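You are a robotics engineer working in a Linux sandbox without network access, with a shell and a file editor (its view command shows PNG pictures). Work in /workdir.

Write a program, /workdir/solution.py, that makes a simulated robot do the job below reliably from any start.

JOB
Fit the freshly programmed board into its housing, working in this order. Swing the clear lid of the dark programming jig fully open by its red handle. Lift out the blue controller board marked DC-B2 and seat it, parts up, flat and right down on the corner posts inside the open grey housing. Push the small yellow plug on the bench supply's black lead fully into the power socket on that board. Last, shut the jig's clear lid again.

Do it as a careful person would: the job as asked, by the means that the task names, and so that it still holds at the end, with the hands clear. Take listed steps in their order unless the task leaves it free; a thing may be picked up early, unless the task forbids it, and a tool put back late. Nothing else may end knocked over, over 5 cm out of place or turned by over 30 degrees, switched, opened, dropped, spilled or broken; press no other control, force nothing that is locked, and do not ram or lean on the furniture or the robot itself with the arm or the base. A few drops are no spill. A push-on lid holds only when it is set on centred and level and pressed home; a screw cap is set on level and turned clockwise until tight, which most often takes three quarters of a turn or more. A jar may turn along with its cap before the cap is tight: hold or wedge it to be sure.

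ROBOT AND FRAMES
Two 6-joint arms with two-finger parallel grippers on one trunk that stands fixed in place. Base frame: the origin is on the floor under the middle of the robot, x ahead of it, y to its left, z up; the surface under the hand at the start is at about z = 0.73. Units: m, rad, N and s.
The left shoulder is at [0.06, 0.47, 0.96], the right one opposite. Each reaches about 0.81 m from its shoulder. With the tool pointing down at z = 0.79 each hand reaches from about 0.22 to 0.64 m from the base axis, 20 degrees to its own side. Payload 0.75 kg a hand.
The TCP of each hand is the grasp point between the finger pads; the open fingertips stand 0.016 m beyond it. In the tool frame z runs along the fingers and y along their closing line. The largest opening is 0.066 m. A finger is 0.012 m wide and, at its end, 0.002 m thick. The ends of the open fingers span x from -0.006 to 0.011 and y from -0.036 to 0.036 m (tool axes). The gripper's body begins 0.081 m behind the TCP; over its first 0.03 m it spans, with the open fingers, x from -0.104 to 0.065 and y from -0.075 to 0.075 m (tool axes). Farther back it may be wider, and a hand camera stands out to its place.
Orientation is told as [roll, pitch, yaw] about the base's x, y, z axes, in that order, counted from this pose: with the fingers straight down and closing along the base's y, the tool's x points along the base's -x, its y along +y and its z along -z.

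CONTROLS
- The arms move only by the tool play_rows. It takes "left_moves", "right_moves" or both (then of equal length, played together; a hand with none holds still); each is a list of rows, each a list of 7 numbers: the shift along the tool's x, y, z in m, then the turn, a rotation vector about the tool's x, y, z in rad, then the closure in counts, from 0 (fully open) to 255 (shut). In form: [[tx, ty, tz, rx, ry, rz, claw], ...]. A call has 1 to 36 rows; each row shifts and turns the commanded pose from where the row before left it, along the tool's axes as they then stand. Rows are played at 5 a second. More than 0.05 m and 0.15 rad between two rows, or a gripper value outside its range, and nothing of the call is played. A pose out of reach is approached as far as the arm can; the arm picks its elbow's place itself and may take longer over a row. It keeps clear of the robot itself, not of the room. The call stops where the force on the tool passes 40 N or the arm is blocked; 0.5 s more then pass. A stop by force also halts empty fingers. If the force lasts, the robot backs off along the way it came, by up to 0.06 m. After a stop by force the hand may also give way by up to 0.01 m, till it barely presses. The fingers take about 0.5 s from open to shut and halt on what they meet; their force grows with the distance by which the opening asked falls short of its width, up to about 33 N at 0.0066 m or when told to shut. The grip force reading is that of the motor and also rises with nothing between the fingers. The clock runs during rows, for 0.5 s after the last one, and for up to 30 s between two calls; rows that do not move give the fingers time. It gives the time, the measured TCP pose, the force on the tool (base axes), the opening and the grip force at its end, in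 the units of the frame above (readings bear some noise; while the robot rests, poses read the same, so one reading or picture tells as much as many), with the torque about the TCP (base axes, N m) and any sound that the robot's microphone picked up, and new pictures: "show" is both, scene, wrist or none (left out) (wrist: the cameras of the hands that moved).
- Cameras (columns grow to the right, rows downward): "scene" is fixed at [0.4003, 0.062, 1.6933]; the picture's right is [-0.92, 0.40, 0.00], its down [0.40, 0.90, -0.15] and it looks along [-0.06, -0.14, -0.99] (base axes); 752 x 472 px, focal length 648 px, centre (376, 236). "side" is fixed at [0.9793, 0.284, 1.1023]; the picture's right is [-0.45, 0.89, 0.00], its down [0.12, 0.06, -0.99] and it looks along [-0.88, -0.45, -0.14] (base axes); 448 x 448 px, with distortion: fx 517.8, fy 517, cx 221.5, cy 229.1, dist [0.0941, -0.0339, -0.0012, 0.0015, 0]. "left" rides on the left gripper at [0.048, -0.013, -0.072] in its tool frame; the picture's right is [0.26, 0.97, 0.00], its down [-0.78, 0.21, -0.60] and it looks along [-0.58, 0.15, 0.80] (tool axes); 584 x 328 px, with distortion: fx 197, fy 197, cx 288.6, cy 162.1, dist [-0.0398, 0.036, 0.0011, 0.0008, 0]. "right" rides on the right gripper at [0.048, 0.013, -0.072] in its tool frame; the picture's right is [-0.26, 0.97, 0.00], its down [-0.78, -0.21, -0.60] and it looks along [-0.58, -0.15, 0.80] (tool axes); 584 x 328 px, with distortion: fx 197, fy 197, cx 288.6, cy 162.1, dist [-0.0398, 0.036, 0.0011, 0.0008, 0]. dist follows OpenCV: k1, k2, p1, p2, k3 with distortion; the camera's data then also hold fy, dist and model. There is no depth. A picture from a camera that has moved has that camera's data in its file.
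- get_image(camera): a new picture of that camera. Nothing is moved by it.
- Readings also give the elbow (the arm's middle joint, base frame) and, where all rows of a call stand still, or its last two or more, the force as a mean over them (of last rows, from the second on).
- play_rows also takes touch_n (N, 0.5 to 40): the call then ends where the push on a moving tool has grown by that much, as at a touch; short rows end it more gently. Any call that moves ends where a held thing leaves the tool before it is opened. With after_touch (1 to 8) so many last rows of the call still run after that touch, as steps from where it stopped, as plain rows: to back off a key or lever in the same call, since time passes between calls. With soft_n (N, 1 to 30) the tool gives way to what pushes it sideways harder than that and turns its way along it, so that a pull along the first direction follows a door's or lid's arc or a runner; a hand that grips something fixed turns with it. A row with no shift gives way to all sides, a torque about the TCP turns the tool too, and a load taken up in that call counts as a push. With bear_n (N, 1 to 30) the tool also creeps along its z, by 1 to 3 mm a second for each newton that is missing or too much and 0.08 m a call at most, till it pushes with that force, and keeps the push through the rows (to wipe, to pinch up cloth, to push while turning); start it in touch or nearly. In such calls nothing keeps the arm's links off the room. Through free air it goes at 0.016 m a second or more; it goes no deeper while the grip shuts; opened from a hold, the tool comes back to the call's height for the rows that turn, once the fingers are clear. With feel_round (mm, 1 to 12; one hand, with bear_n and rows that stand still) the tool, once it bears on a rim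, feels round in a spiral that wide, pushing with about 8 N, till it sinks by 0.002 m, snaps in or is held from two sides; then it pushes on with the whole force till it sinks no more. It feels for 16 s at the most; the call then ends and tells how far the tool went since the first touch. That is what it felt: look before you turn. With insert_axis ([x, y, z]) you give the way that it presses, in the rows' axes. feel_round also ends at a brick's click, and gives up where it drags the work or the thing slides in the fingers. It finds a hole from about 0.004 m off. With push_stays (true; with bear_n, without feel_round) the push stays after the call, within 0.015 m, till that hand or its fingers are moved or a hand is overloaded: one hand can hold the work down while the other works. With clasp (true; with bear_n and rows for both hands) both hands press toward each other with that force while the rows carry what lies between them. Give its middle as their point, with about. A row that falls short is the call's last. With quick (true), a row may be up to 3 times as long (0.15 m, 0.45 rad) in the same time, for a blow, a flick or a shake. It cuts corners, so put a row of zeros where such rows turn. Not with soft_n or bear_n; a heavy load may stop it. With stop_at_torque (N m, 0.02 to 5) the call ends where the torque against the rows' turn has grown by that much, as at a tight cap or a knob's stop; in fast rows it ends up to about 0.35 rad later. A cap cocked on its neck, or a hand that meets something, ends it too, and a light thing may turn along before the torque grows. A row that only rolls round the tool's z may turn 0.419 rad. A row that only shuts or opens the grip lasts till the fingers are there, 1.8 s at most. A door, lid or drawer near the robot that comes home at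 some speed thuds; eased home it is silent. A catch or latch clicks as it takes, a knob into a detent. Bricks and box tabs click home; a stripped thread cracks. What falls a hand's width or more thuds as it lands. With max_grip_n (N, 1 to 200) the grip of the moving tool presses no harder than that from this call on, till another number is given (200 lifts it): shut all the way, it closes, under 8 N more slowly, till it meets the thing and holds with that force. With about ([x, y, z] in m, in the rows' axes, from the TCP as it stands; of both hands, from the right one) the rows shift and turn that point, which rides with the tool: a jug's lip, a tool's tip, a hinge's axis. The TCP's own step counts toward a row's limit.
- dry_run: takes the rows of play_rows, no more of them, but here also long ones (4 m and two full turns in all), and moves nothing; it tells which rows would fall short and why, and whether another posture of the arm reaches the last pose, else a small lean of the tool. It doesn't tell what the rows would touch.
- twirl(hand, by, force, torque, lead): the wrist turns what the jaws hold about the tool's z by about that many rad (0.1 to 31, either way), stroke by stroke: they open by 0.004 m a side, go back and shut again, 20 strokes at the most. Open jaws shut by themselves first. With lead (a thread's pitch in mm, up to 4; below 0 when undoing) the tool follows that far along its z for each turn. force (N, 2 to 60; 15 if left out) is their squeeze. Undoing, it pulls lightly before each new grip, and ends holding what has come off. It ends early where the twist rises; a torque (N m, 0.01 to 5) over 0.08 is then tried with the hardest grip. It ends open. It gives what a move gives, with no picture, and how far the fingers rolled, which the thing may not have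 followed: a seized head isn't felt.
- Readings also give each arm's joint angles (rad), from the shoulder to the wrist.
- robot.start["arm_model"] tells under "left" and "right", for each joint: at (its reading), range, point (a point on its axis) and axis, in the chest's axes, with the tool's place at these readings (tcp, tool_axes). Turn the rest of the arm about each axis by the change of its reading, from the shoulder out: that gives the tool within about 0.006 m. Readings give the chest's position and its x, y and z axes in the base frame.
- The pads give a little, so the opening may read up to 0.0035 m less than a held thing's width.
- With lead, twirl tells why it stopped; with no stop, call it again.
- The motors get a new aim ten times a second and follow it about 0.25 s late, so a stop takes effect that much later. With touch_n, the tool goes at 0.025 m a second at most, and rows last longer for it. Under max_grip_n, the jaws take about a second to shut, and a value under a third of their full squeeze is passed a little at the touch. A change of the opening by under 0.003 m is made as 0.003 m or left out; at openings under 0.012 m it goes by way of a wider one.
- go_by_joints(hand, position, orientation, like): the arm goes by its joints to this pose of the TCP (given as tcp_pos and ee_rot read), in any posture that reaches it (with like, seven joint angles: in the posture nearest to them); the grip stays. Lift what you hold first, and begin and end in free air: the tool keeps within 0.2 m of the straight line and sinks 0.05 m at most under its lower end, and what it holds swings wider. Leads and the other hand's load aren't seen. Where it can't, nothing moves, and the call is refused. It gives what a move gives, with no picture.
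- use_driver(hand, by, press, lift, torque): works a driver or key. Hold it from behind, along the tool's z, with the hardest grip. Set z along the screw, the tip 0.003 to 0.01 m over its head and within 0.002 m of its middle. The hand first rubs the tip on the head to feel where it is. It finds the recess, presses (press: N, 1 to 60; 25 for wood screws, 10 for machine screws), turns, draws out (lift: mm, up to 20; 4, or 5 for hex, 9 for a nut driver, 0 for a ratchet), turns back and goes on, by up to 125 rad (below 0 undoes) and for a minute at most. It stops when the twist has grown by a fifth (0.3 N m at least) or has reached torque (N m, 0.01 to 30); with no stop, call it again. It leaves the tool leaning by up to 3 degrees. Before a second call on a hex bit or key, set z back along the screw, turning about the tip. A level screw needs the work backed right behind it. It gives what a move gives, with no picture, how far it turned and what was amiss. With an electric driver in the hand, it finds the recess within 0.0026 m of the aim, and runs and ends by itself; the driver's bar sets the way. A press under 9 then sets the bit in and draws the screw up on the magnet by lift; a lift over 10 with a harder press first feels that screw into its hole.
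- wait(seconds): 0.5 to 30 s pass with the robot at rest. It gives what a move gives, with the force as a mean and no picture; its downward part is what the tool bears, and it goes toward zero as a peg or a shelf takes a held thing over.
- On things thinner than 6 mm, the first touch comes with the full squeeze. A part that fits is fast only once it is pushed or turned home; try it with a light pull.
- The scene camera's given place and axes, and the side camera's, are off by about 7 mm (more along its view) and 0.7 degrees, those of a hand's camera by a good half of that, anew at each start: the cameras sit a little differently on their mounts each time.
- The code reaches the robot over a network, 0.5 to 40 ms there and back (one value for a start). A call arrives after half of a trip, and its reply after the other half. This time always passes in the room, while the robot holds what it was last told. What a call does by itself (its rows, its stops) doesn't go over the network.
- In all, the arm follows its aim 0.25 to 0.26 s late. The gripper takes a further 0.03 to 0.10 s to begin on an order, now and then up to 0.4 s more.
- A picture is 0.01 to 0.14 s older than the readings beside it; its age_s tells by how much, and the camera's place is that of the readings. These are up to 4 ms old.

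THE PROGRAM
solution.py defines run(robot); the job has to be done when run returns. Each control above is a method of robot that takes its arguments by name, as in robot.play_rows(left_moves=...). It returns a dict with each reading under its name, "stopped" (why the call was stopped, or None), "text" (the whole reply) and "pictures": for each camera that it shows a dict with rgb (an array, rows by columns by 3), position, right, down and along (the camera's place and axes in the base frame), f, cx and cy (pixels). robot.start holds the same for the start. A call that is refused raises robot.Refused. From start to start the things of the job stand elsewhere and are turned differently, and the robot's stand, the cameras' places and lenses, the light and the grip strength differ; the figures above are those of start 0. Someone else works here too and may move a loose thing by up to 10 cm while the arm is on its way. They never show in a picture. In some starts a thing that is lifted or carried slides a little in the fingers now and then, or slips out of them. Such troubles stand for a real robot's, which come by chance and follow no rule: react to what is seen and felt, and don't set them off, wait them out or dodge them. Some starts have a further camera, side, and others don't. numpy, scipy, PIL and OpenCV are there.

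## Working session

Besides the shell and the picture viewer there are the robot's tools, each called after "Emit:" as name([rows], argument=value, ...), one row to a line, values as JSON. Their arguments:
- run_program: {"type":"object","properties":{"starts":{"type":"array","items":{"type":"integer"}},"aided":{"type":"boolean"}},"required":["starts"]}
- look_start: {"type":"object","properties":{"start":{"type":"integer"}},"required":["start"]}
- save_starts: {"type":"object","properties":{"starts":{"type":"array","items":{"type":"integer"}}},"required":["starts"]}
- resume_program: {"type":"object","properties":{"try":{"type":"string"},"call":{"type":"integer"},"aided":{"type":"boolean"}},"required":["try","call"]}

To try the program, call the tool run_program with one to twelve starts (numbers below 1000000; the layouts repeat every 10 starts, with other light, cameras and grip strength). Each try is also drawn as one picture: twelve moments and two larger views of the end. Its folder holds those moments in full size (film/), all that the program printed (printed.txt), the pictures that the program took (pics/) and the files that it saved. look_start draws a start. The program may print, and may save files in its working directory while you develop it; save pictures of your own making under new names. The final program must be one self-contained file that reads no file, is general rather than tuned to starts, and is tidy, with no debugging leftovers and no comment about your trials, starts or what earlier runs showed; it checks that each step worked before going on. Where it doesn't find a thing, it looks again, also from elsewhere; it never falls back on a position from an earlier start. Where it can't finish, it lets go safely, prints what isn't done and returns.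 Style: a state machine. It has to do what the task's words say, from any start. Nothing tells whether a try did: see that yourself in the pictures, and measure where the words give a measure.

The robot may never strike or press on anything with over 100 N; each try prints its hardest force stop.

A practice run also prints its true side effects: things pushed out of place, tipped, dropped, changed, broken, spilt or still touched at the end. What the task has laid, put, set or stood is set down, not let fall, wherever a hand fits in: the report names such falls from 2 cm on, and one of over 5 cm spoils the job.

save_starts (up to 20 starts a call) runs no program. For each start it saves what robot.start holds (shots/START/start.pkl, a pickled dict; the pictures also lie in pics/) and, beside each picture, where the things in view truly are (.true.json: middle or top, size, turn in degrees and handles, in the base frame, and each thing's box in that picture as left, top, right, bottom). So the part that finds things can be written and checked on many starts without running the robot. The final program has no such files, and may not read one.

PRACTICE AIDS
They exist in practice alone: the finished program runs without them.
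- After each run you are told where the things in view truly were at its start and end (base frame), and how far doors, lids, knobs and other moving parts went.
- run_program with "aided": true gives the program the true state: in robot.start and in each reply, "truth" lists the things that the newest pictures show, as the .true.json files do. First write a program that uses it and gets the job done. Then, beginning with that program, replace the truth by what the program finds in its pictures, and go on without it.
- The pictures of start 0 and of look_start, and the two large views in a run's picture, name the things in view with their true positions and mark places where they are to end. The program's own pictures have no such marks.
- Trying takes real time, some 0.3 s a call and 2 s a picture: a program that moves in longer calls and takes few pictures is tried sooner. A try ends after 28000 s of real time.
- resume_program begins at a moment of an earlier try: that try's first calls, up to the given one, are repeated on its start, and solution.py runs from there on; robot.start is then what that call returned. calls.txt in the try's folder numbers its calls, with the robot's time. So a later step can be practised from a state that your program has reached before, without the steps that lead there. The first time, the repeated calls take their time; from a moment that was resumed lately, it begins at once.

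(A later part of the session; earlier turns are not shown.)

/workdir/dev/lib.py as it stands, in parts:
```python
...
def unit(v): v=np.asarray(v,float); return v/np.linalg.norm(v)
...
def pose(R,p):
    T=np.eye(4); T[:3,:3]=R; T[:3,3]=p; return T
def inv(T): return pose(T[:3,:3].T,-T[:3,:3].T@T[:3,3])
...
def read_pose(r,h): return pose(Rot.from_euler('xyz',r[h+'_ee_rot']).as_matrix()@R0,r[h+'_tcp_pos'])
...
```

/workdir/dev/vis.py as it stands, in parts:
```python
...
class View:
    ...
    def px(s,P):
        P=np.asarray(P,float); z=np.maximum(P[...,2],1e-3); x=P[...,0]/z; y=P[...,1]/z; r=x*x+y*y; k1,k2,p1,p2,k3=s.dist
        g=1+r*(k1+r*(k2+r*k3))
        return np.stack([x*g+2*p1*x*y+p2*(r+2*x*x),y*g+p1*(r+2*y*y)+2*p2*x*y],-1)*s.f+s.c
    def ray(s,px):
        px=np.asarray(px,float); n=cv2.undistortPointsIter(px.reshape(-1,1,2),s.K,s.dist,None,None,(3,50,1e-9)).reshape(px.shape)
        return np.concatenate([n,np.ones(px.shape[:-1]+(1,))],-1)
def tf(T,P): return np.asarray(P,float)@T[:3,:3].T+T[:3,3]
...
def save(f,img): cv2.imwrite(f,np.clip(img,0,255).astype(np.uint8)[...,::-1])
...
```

View /workdir/view/a.png

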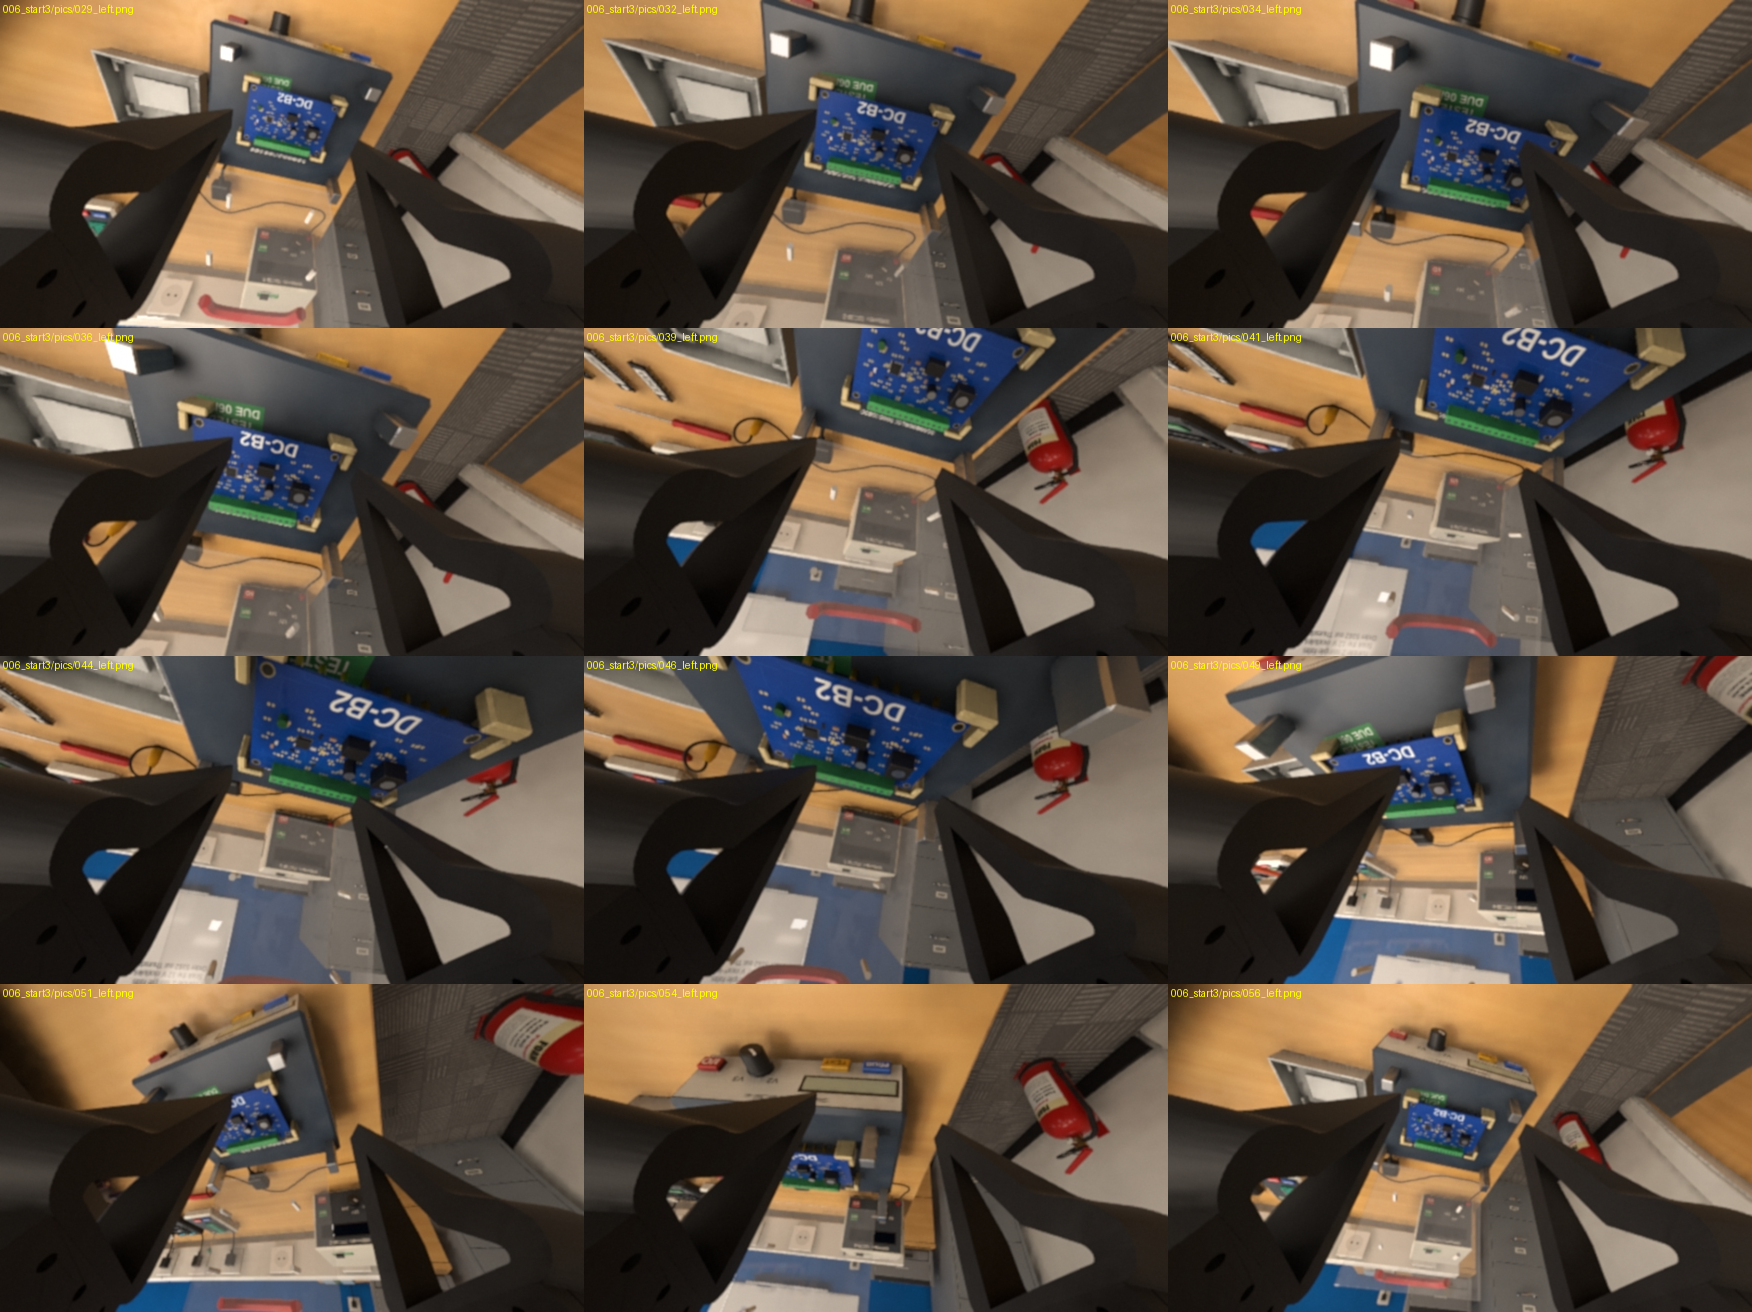

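View /workdir/view/b.png

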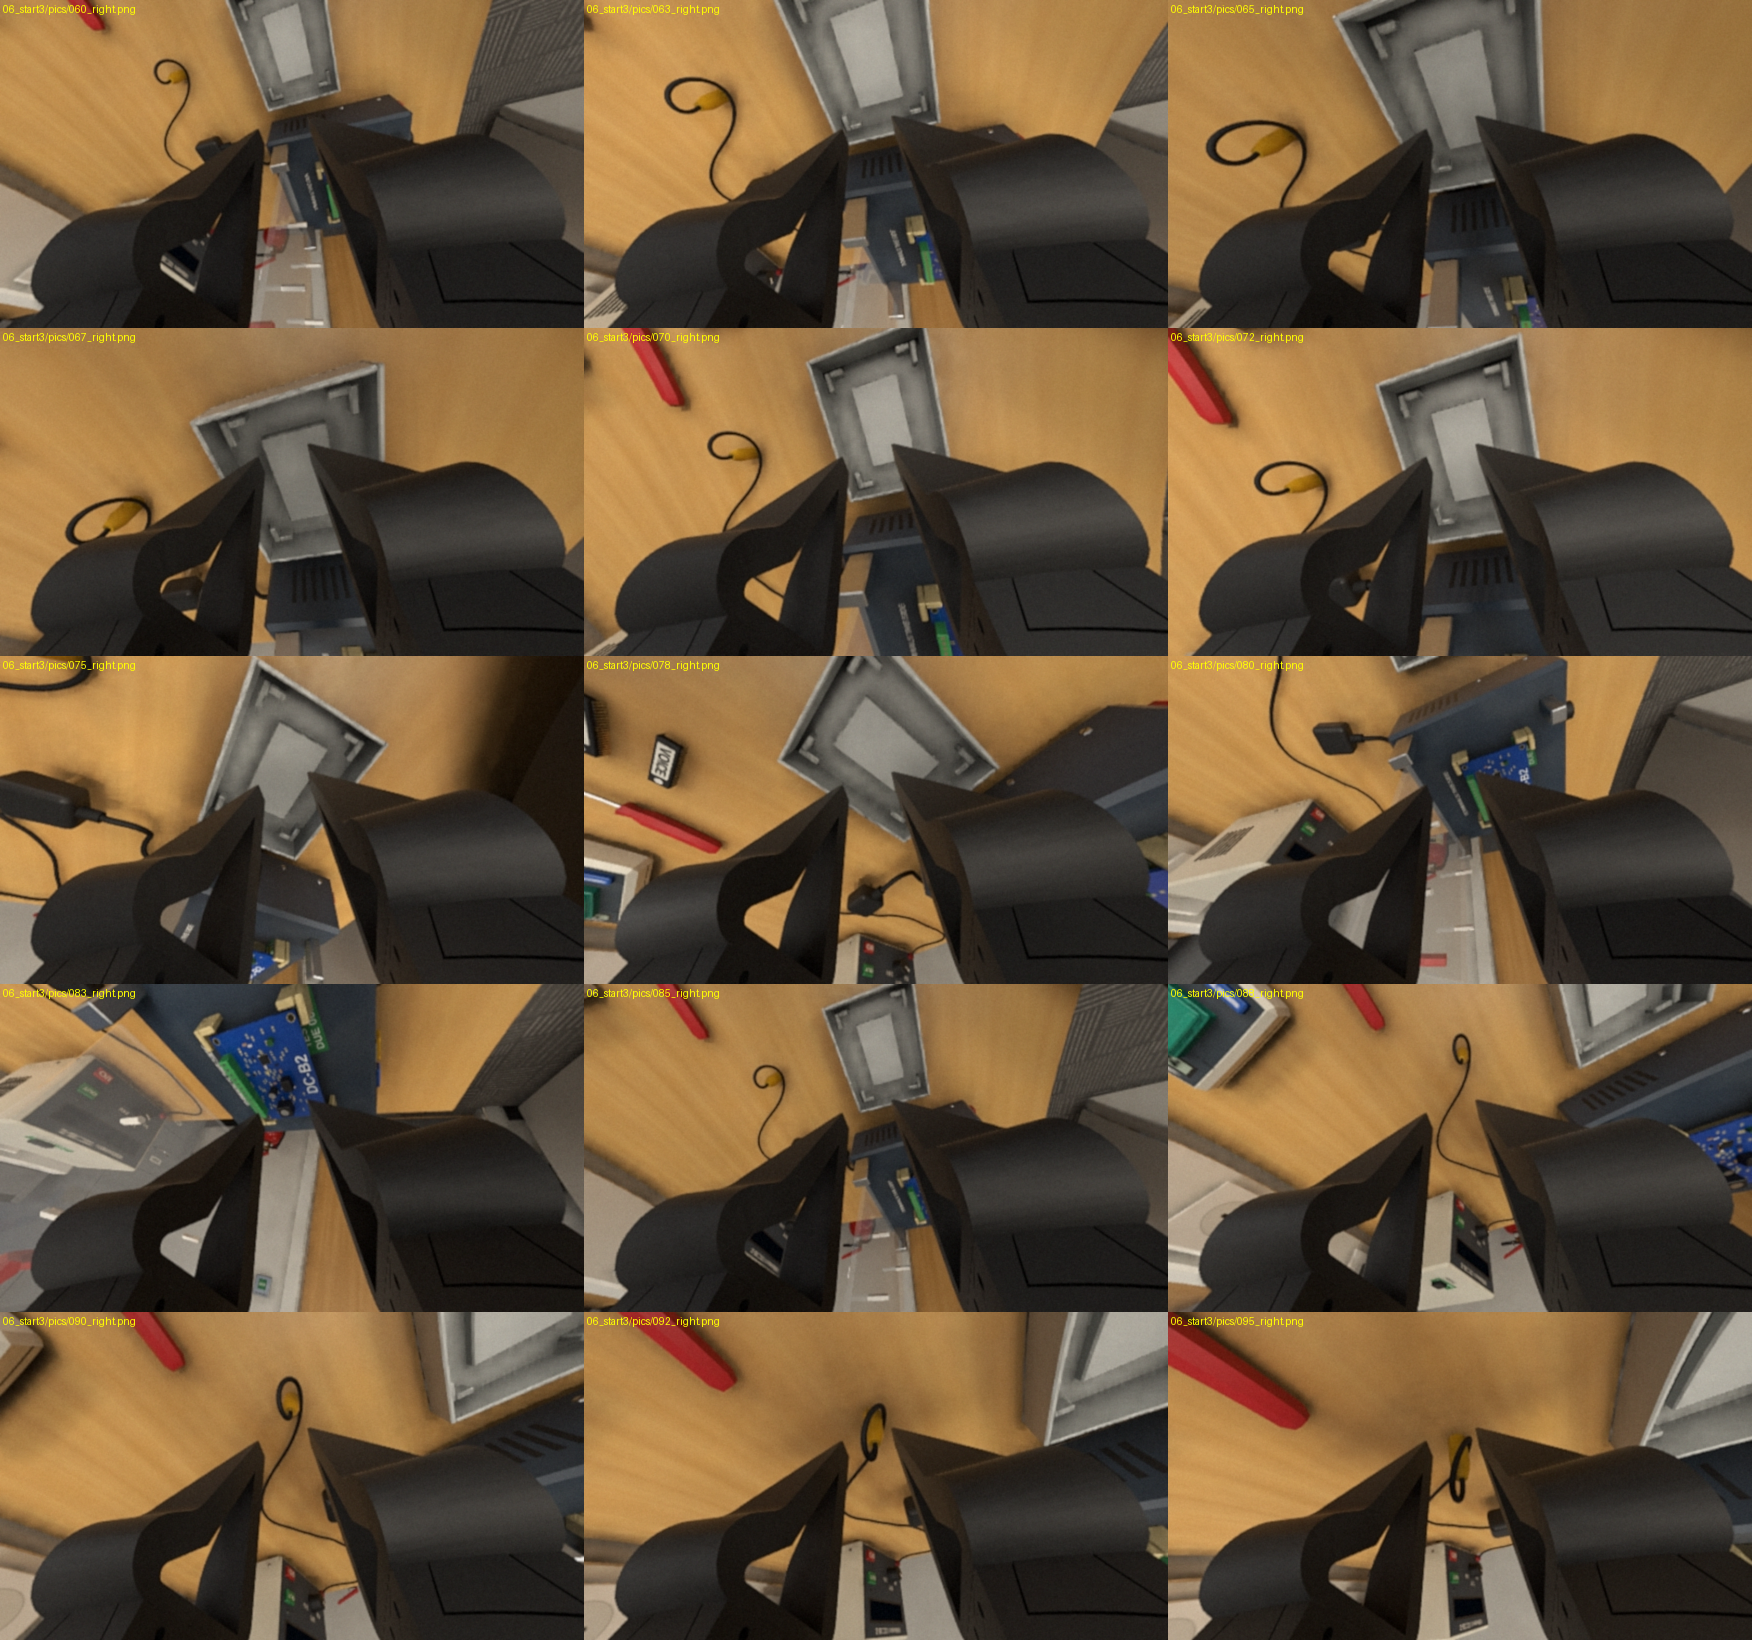

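```bash
cd /workdir; cat > dev/zoom.py <<'E'
import sys,cv2,numpy as np
def zoom(img,x0,y0,x1,y1,k,g=1.0,step=10):
    c=(255*(np.clip(img[y0:y1,x0:x1],0,255)/255.)**g).astype(np.uint8)
    c=cv2.resize(c,None,fx=k,fy=k,interpolation=cv2.INTER_CUBIC)
    if step:
        for x in range(-(-x0//step)*step,x1,step):
            for y in range(-(-y0//step)*step,y1,step): cv2.circle(c,(int((x-x0+.5)*k),int((y-y0+.5)*k)),1,(0,255,255),-1)
            if x%(2*step)==0: cv2.putText(c,str(x),(int((x-x0+.5)*k)-10,10),0,.35,(0,255,255))
        for y in range(-(-y0//step)*step,y1,step):
            if y%(2*step)==0: cv2.putText(c,str(y),(0,int((y-y0+.5)*k)+4),0,.35,(0,255,255))
    return c
if __name__=='__main__':
    out,cols=sys.argv[1],int(sys.argv[2]); x0,y0,x1,y1,k=map(int,sys.argv[3:8]); g=float(sys.argv[8])
    I=[zoom(cv2.imread(f),x0,y0,x1,y1,k,g) for f in sys.argv[9:]]
    while len(I)%cols: I.append(0*I[0])
    cv2.imwrite(out,np.vstack([np.hstack(I[i:i+cols]) for i in range(0,len(I),cols)]))
E
P=runs/002_start0/pics; python3 dev/zoom.py view/a.png 2 150 90 440 260 3 0.55 $P/072_left.png $P/074_left.png $P/076_left.png $P/079_left.png; cat $P/072_left.json; python3 dev/zoom.py view/b.png 3 240 50 340 200 5 0.8 runs/006_start3/pics/0{92,95,97}_right.png
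```

```text
{"position": [0.3105, 0.0709, 1.068], "right": [-0.2552, 0.9663, 0.0351], "down": [0.7907, 0.1878, 0.5829], "along": [0.5566, 0.1764, -0.8119], "f": 197.0, "cx": 288.6, "cy": 162.1, "fy": 197.0, "dist": [-0.0398, 0.036, 0.0011, 0.0008, 0], "model": "radial", "age_s": 0.087}
```

View /workdir/view/a.png

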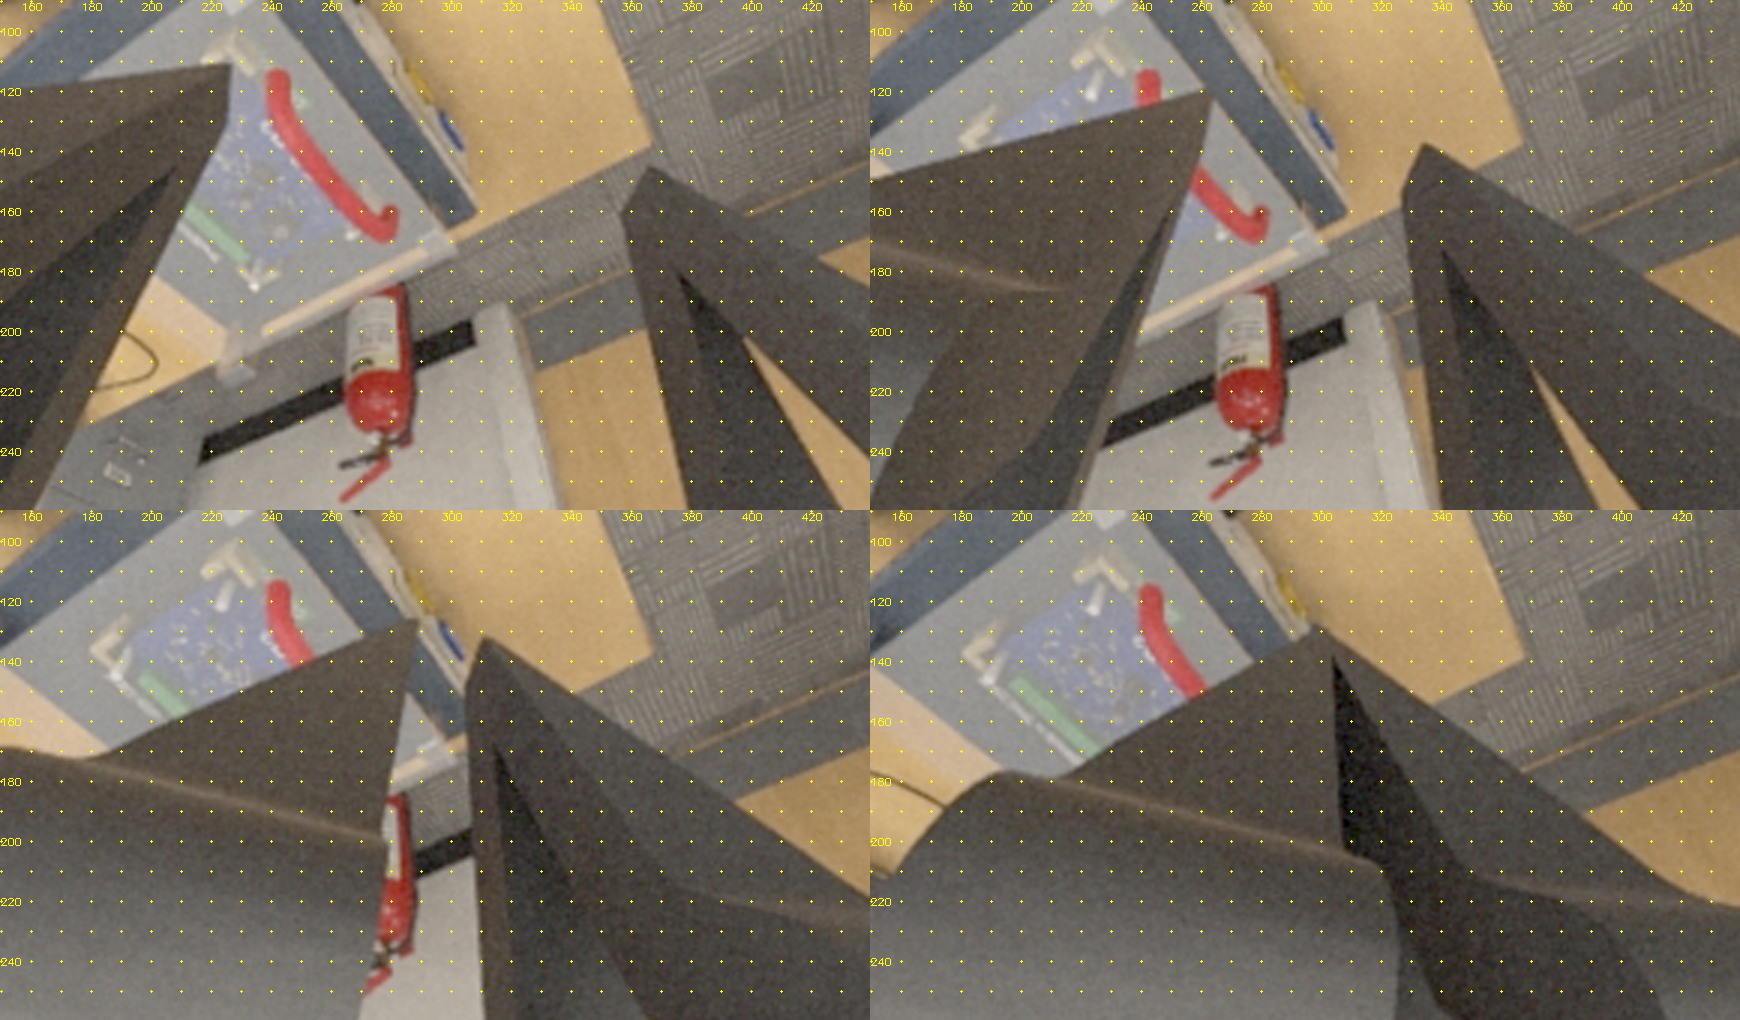

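View /workdir/view/b.png

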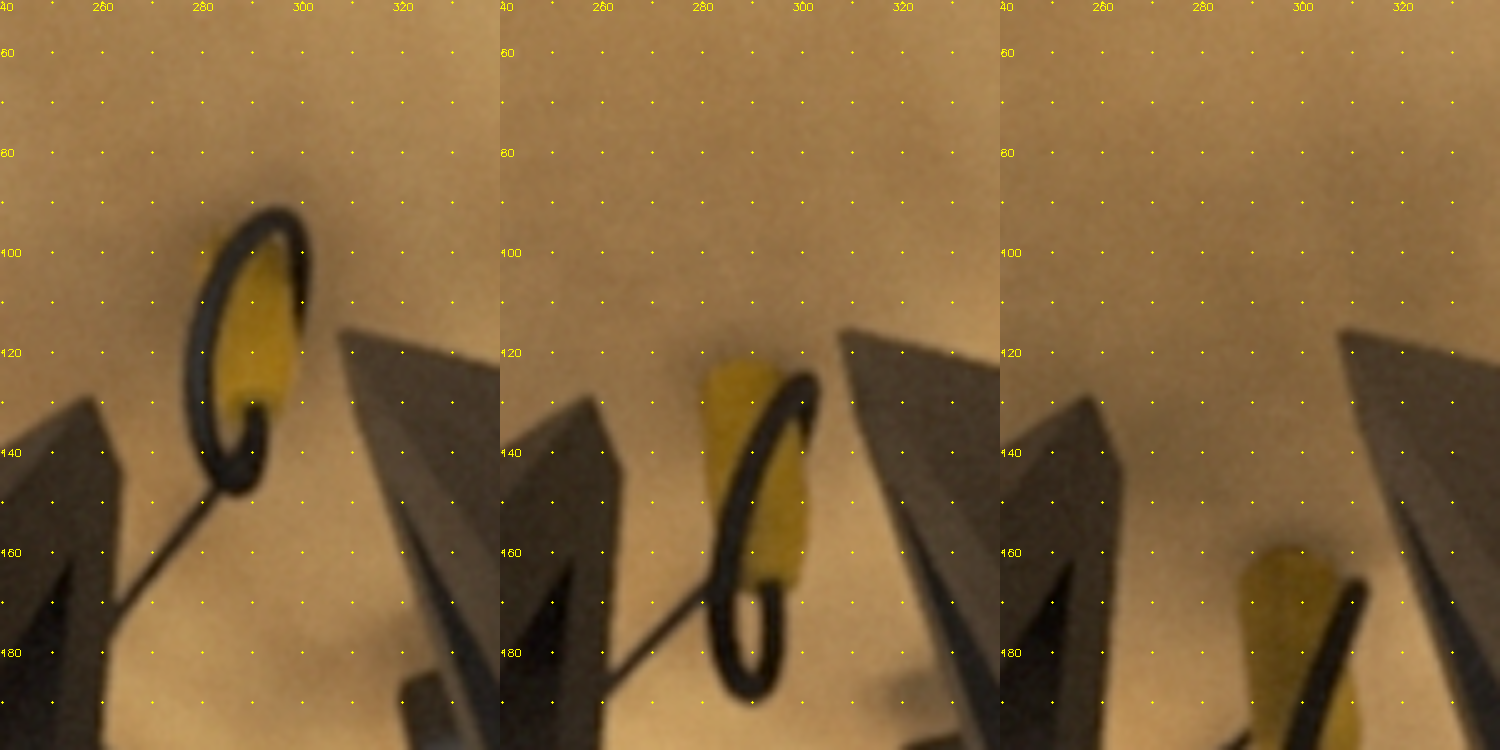

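```bash
cd /workdir; cat > dev/g3.py <<'E'
import sys; sys.path.insert(0,'dev')
from vis import *
from zoom import zoom
import json
ims=[]
def crop(V,p,r,k=None):
    c=V.px(tf(inv(V.T),p)).astype(int); x0=max(c[0]-r,0); y0=max(c[1]-r,0)
    return cv2.resize(V.rgb[y0:y0+2*r,x0:x0+2*r],(400,400),interpolation=cv2.INTER_CUBIC)
for s in (0,2,3,5,6,7):
    d=pickle.load(open(f'shots/{s}/start.pkl','rb'))
    T=[t for t in json.load(open(f'shots/{s}/pics/000_scene.true.json'))['things'] if t['name']=='supply lead plug']
    if T: print(s,T[0]); ims.append(crop(View(d['pictures']['side']),T[0]['centre'],30))
d=pickle.load(open('runs/006_start3/log.pkl','rb'))
for i,c in ((78,'side'),(30,'left'),(34,'left'),(51,'right'),(53,'right'),(57,'right')):
    ims.append(crop(View(d['log'][i]['r']['pictures'][c]),[0.44,-0.271,0.755],45))
while len(ims)%4: ims.append(0*ims[0])
save('view/a.png',np.vstack([np.hstack(ims[i:i+4]) for i in range(0,len(ims),4)]))
E
python3 dev/g3.py
```

```text
0 {'name': 'supply lead plug', 'centre': [0.441, -0.17, 0.748], 'size': [0.014, 0.013, 0.036], 'yaw': -67.0, 'tilt': 0, 'foot_top_z': [0.73, 0.766], 'box': [279, 192, 291, 204]}
2 {'name': 'supply lead plug', 'centre': [0.542, -0.17, 0.748], 'size': [0.014, 0.013, 0.036], 'yaw': -1.0, 'tilt': 0, 'foot_top_z': [0.73, 0.766], 'box': [219, 275, 232, 288]}
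3 {'name': 'supply lead plug', 'centre': [0.44, -0.271, 0.748], 'size': [0.014, 0.013, 0.036], 'yaw': -122.0, 'tilt': 0, 'foot_top_z': [0.73, 0.766], 'box': [281, 124, 292, 138]}
5 {'name': 'supply lead plug', 'centre': [0.624, -0.174, 0.748], 'size': [0.014, 0.013, 0.036], 'yaw': 128.0, 'tilt': 0, 'foot_top_z': [0.73, 0.766], 'box': [303, 421, 313, 430]}
6 {'name': 'supply lead plug', 'centre': [0.558, -0.238, 0.748], 'size': [0.014, 0.013, 0.036], 'yaw': -11.0, 'tilt': 0, 'foot_top_z': [0.73, 0.766], 'box': [90, 314, 103, 322]}
7 {'name': 'supply lead plug', 'centre': [0.548, -0.312, 0.748], 'size': [0.014, 0.013, 0.036], 'yaw': -66.0, 'tilt': 0, 'foot_top_z': [0.73, 0.766], 'box': [207, 405, 219, 416]}
```

View /workdir/view/a.png

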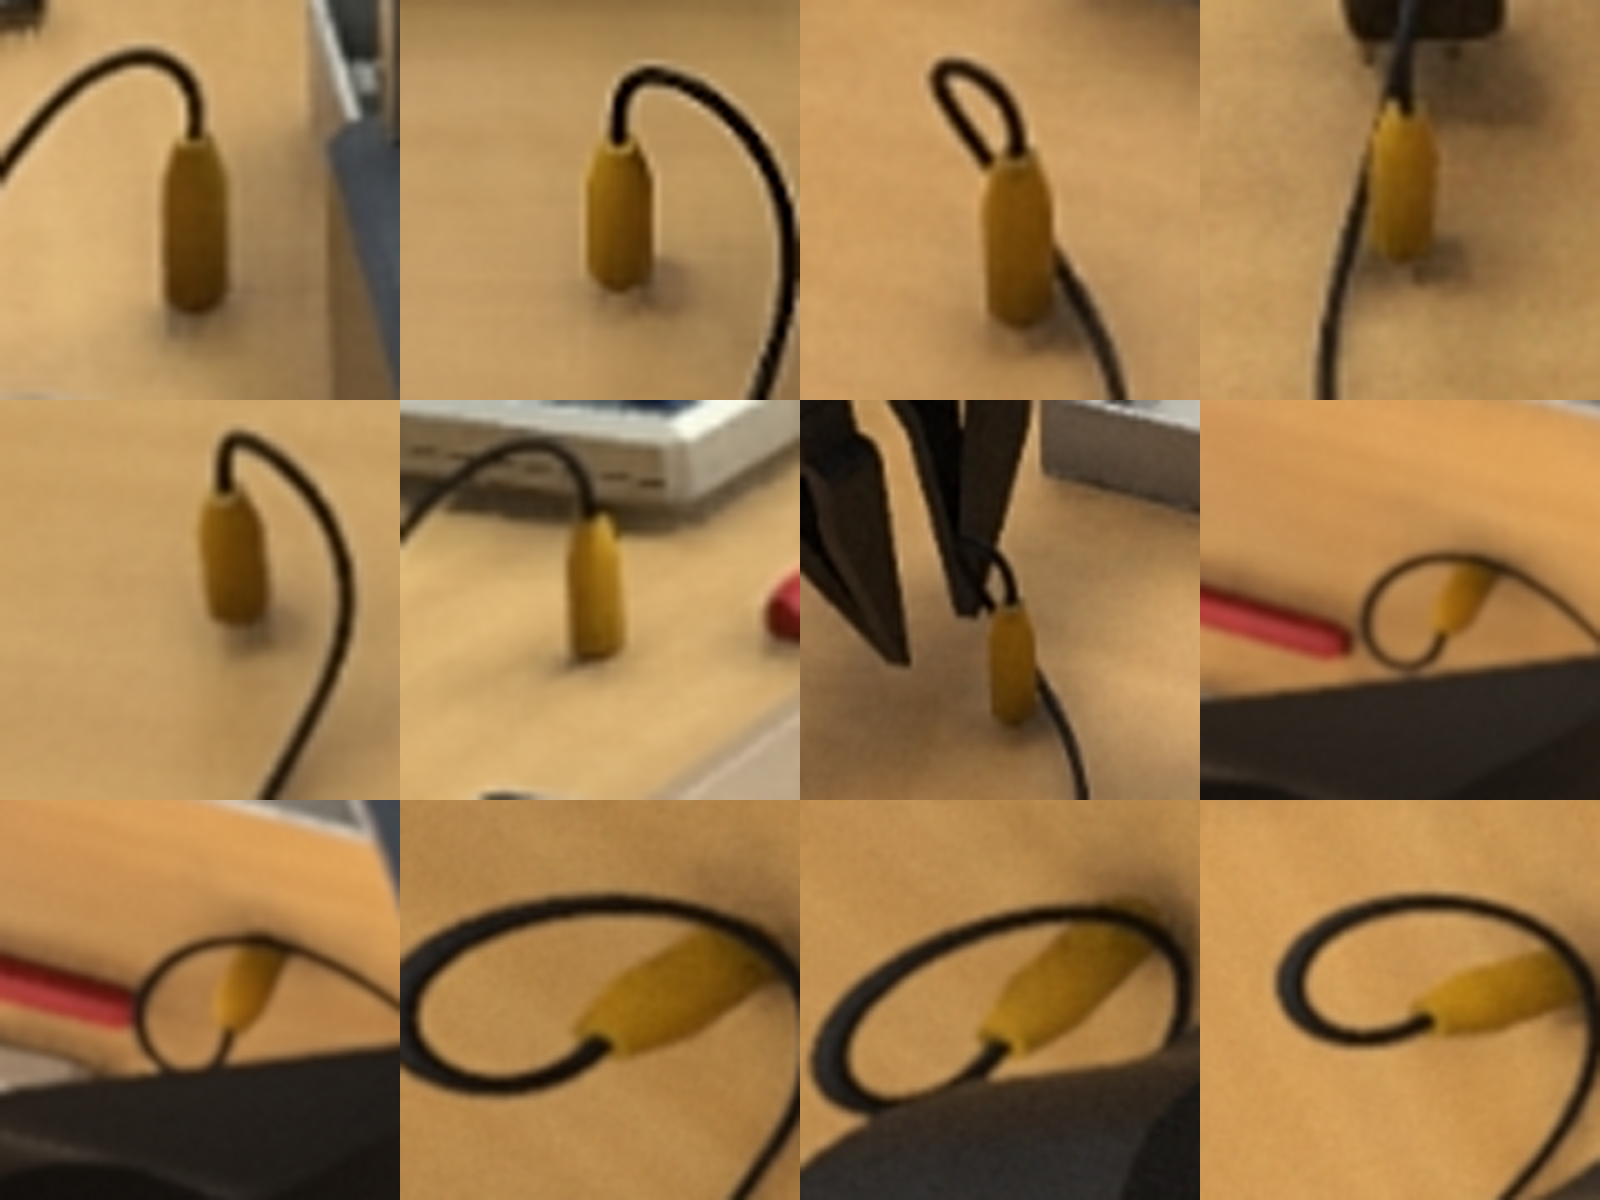

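```bash
cd /workdir
cat > dev/g4.py <<'E'
import sys; sys.path.insert(0,'dev')
from vis import *
import json
from scipy.optimize import least_squares
d=pickle.load(open('shots/0/start.pkl','rb'))
V=View(d['pictures']['left']); C=inv(read_pose(d,'left'))@V.T; print(C)
obs={ # (side, point): {opening:px}
 (-1,'near'):{65.9:(226.5,110.5),33:(263.8,119.3),9.9:(289,125.3)},
 (-1,'far'):{65.9:(225,130)},
 (1,'near'):{65.9:(366,145),33:(334.5,137),9.9:(311,131.3)},
 (1,'far'):{65.9:(356.5,160),33:(326.7,154),9.9:(304.5,148.5)}}
lines={ # two pixels on each line
 (-1,'outer'):{65.9:[(226,110.7),(152,118.7)],33:[(262,119.5),(152,148.5)],9.9:[(287,125.5),(185,171)],0:[(297,128),(215,178)]},
 (1,'outer'):{65.9:[(367,145.3),(438,183)],33:[(336,137),(438,201)],9.9:[(312,131.5),(438,218)],0:[(301,129),(420,214)]},
 (-1,'innerfar'):{65.9:[(225,130),(161,259)],33:[(259.5,140),(218,259)]},
 (1,'innerfar'):{65.9:[(356.7,161),(378.5,259)],33:[(326.7,155),(340,259)],9.9:[(304.7,149),(311.5,259)]},
 (-1,'innernear'):{9.9:[(288.5,128),(277.5,195)]}}
def cam(x): return inv(pose(C[:3,:3],C[:3,3]+x[:3]))
def P(p,s,w): return np.array([p[0],s*(p[1]+w/2e3),p[2]])
def res(x):
    M=cam(x); r=[]
    near=np.array([x[3],0,0.016]); far=np.array([-0.006,0,0.016])+[0,0,x[4]]; 
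    for (s,k),o in obs.items():
        for w,px in o.items():
            p={'near':near+[0,x[5] if s>0 else 0,0],'far':far}[k]
            r+=list(V.px(tf(M,P(p,s,w)))-px)
    for (s,k),o in lines.items():
        a,dr={'outer':(near+[0,x[5],0],[x[6],x[7],-1]),'innerfar':(far,[x[8],x[9],-1]),'innernear':(near,[x[6],x[9],-1])}[k]
        for w,pp in o.items():
            A=tf(M,P(a,s,w)); B=tf(M,P(a+0.03*np.array(dr),s,w)); n=unit(np.cross(A,B))
            for px in pp: r.append(197*n@unit(V.ray(np.array(px,float))))
    return np.array(r)
s=least_squares(res,[0,0,0,0.006,0,0.001,0.2,0.4,0,0]); print(s.x,s.fun.round(1))
E
python3 dev/g4.py
```

```text
[[ 0.2566 -0.7766 -0.5754  0.0482]
 [ 0.9665  0.206   0.153  -0.0114]
 [-0.0002 -0.5954  0.8034 -0.0719]
 [ 0.      0.      0.      1.    ]]
[-0.0065 -0.004   0.0062  0.0031 -0.0013  0.0007  0.2212  0.4038 -0.3714  0.1012] [ 0.5  0.3  0.3  0.4  0.2  0.4 -0.3  0.3 -0.  -0.5  0.1 -0.3  0.4 -0.2  0.3  0.3 -0.2 -0.6 -0.4 -0.2 -0.4  0.6 -0.1  0.6  0.   1.2  0.4 -1.1  0.2 -0.6 -0.5  0.7  0.   0.7  0.4  0.2 -0.1 -1.   0.1
 -0.2  0.3  0.2 -0.  -0.1 -0.6 -1.2  0.3  0. ]
```

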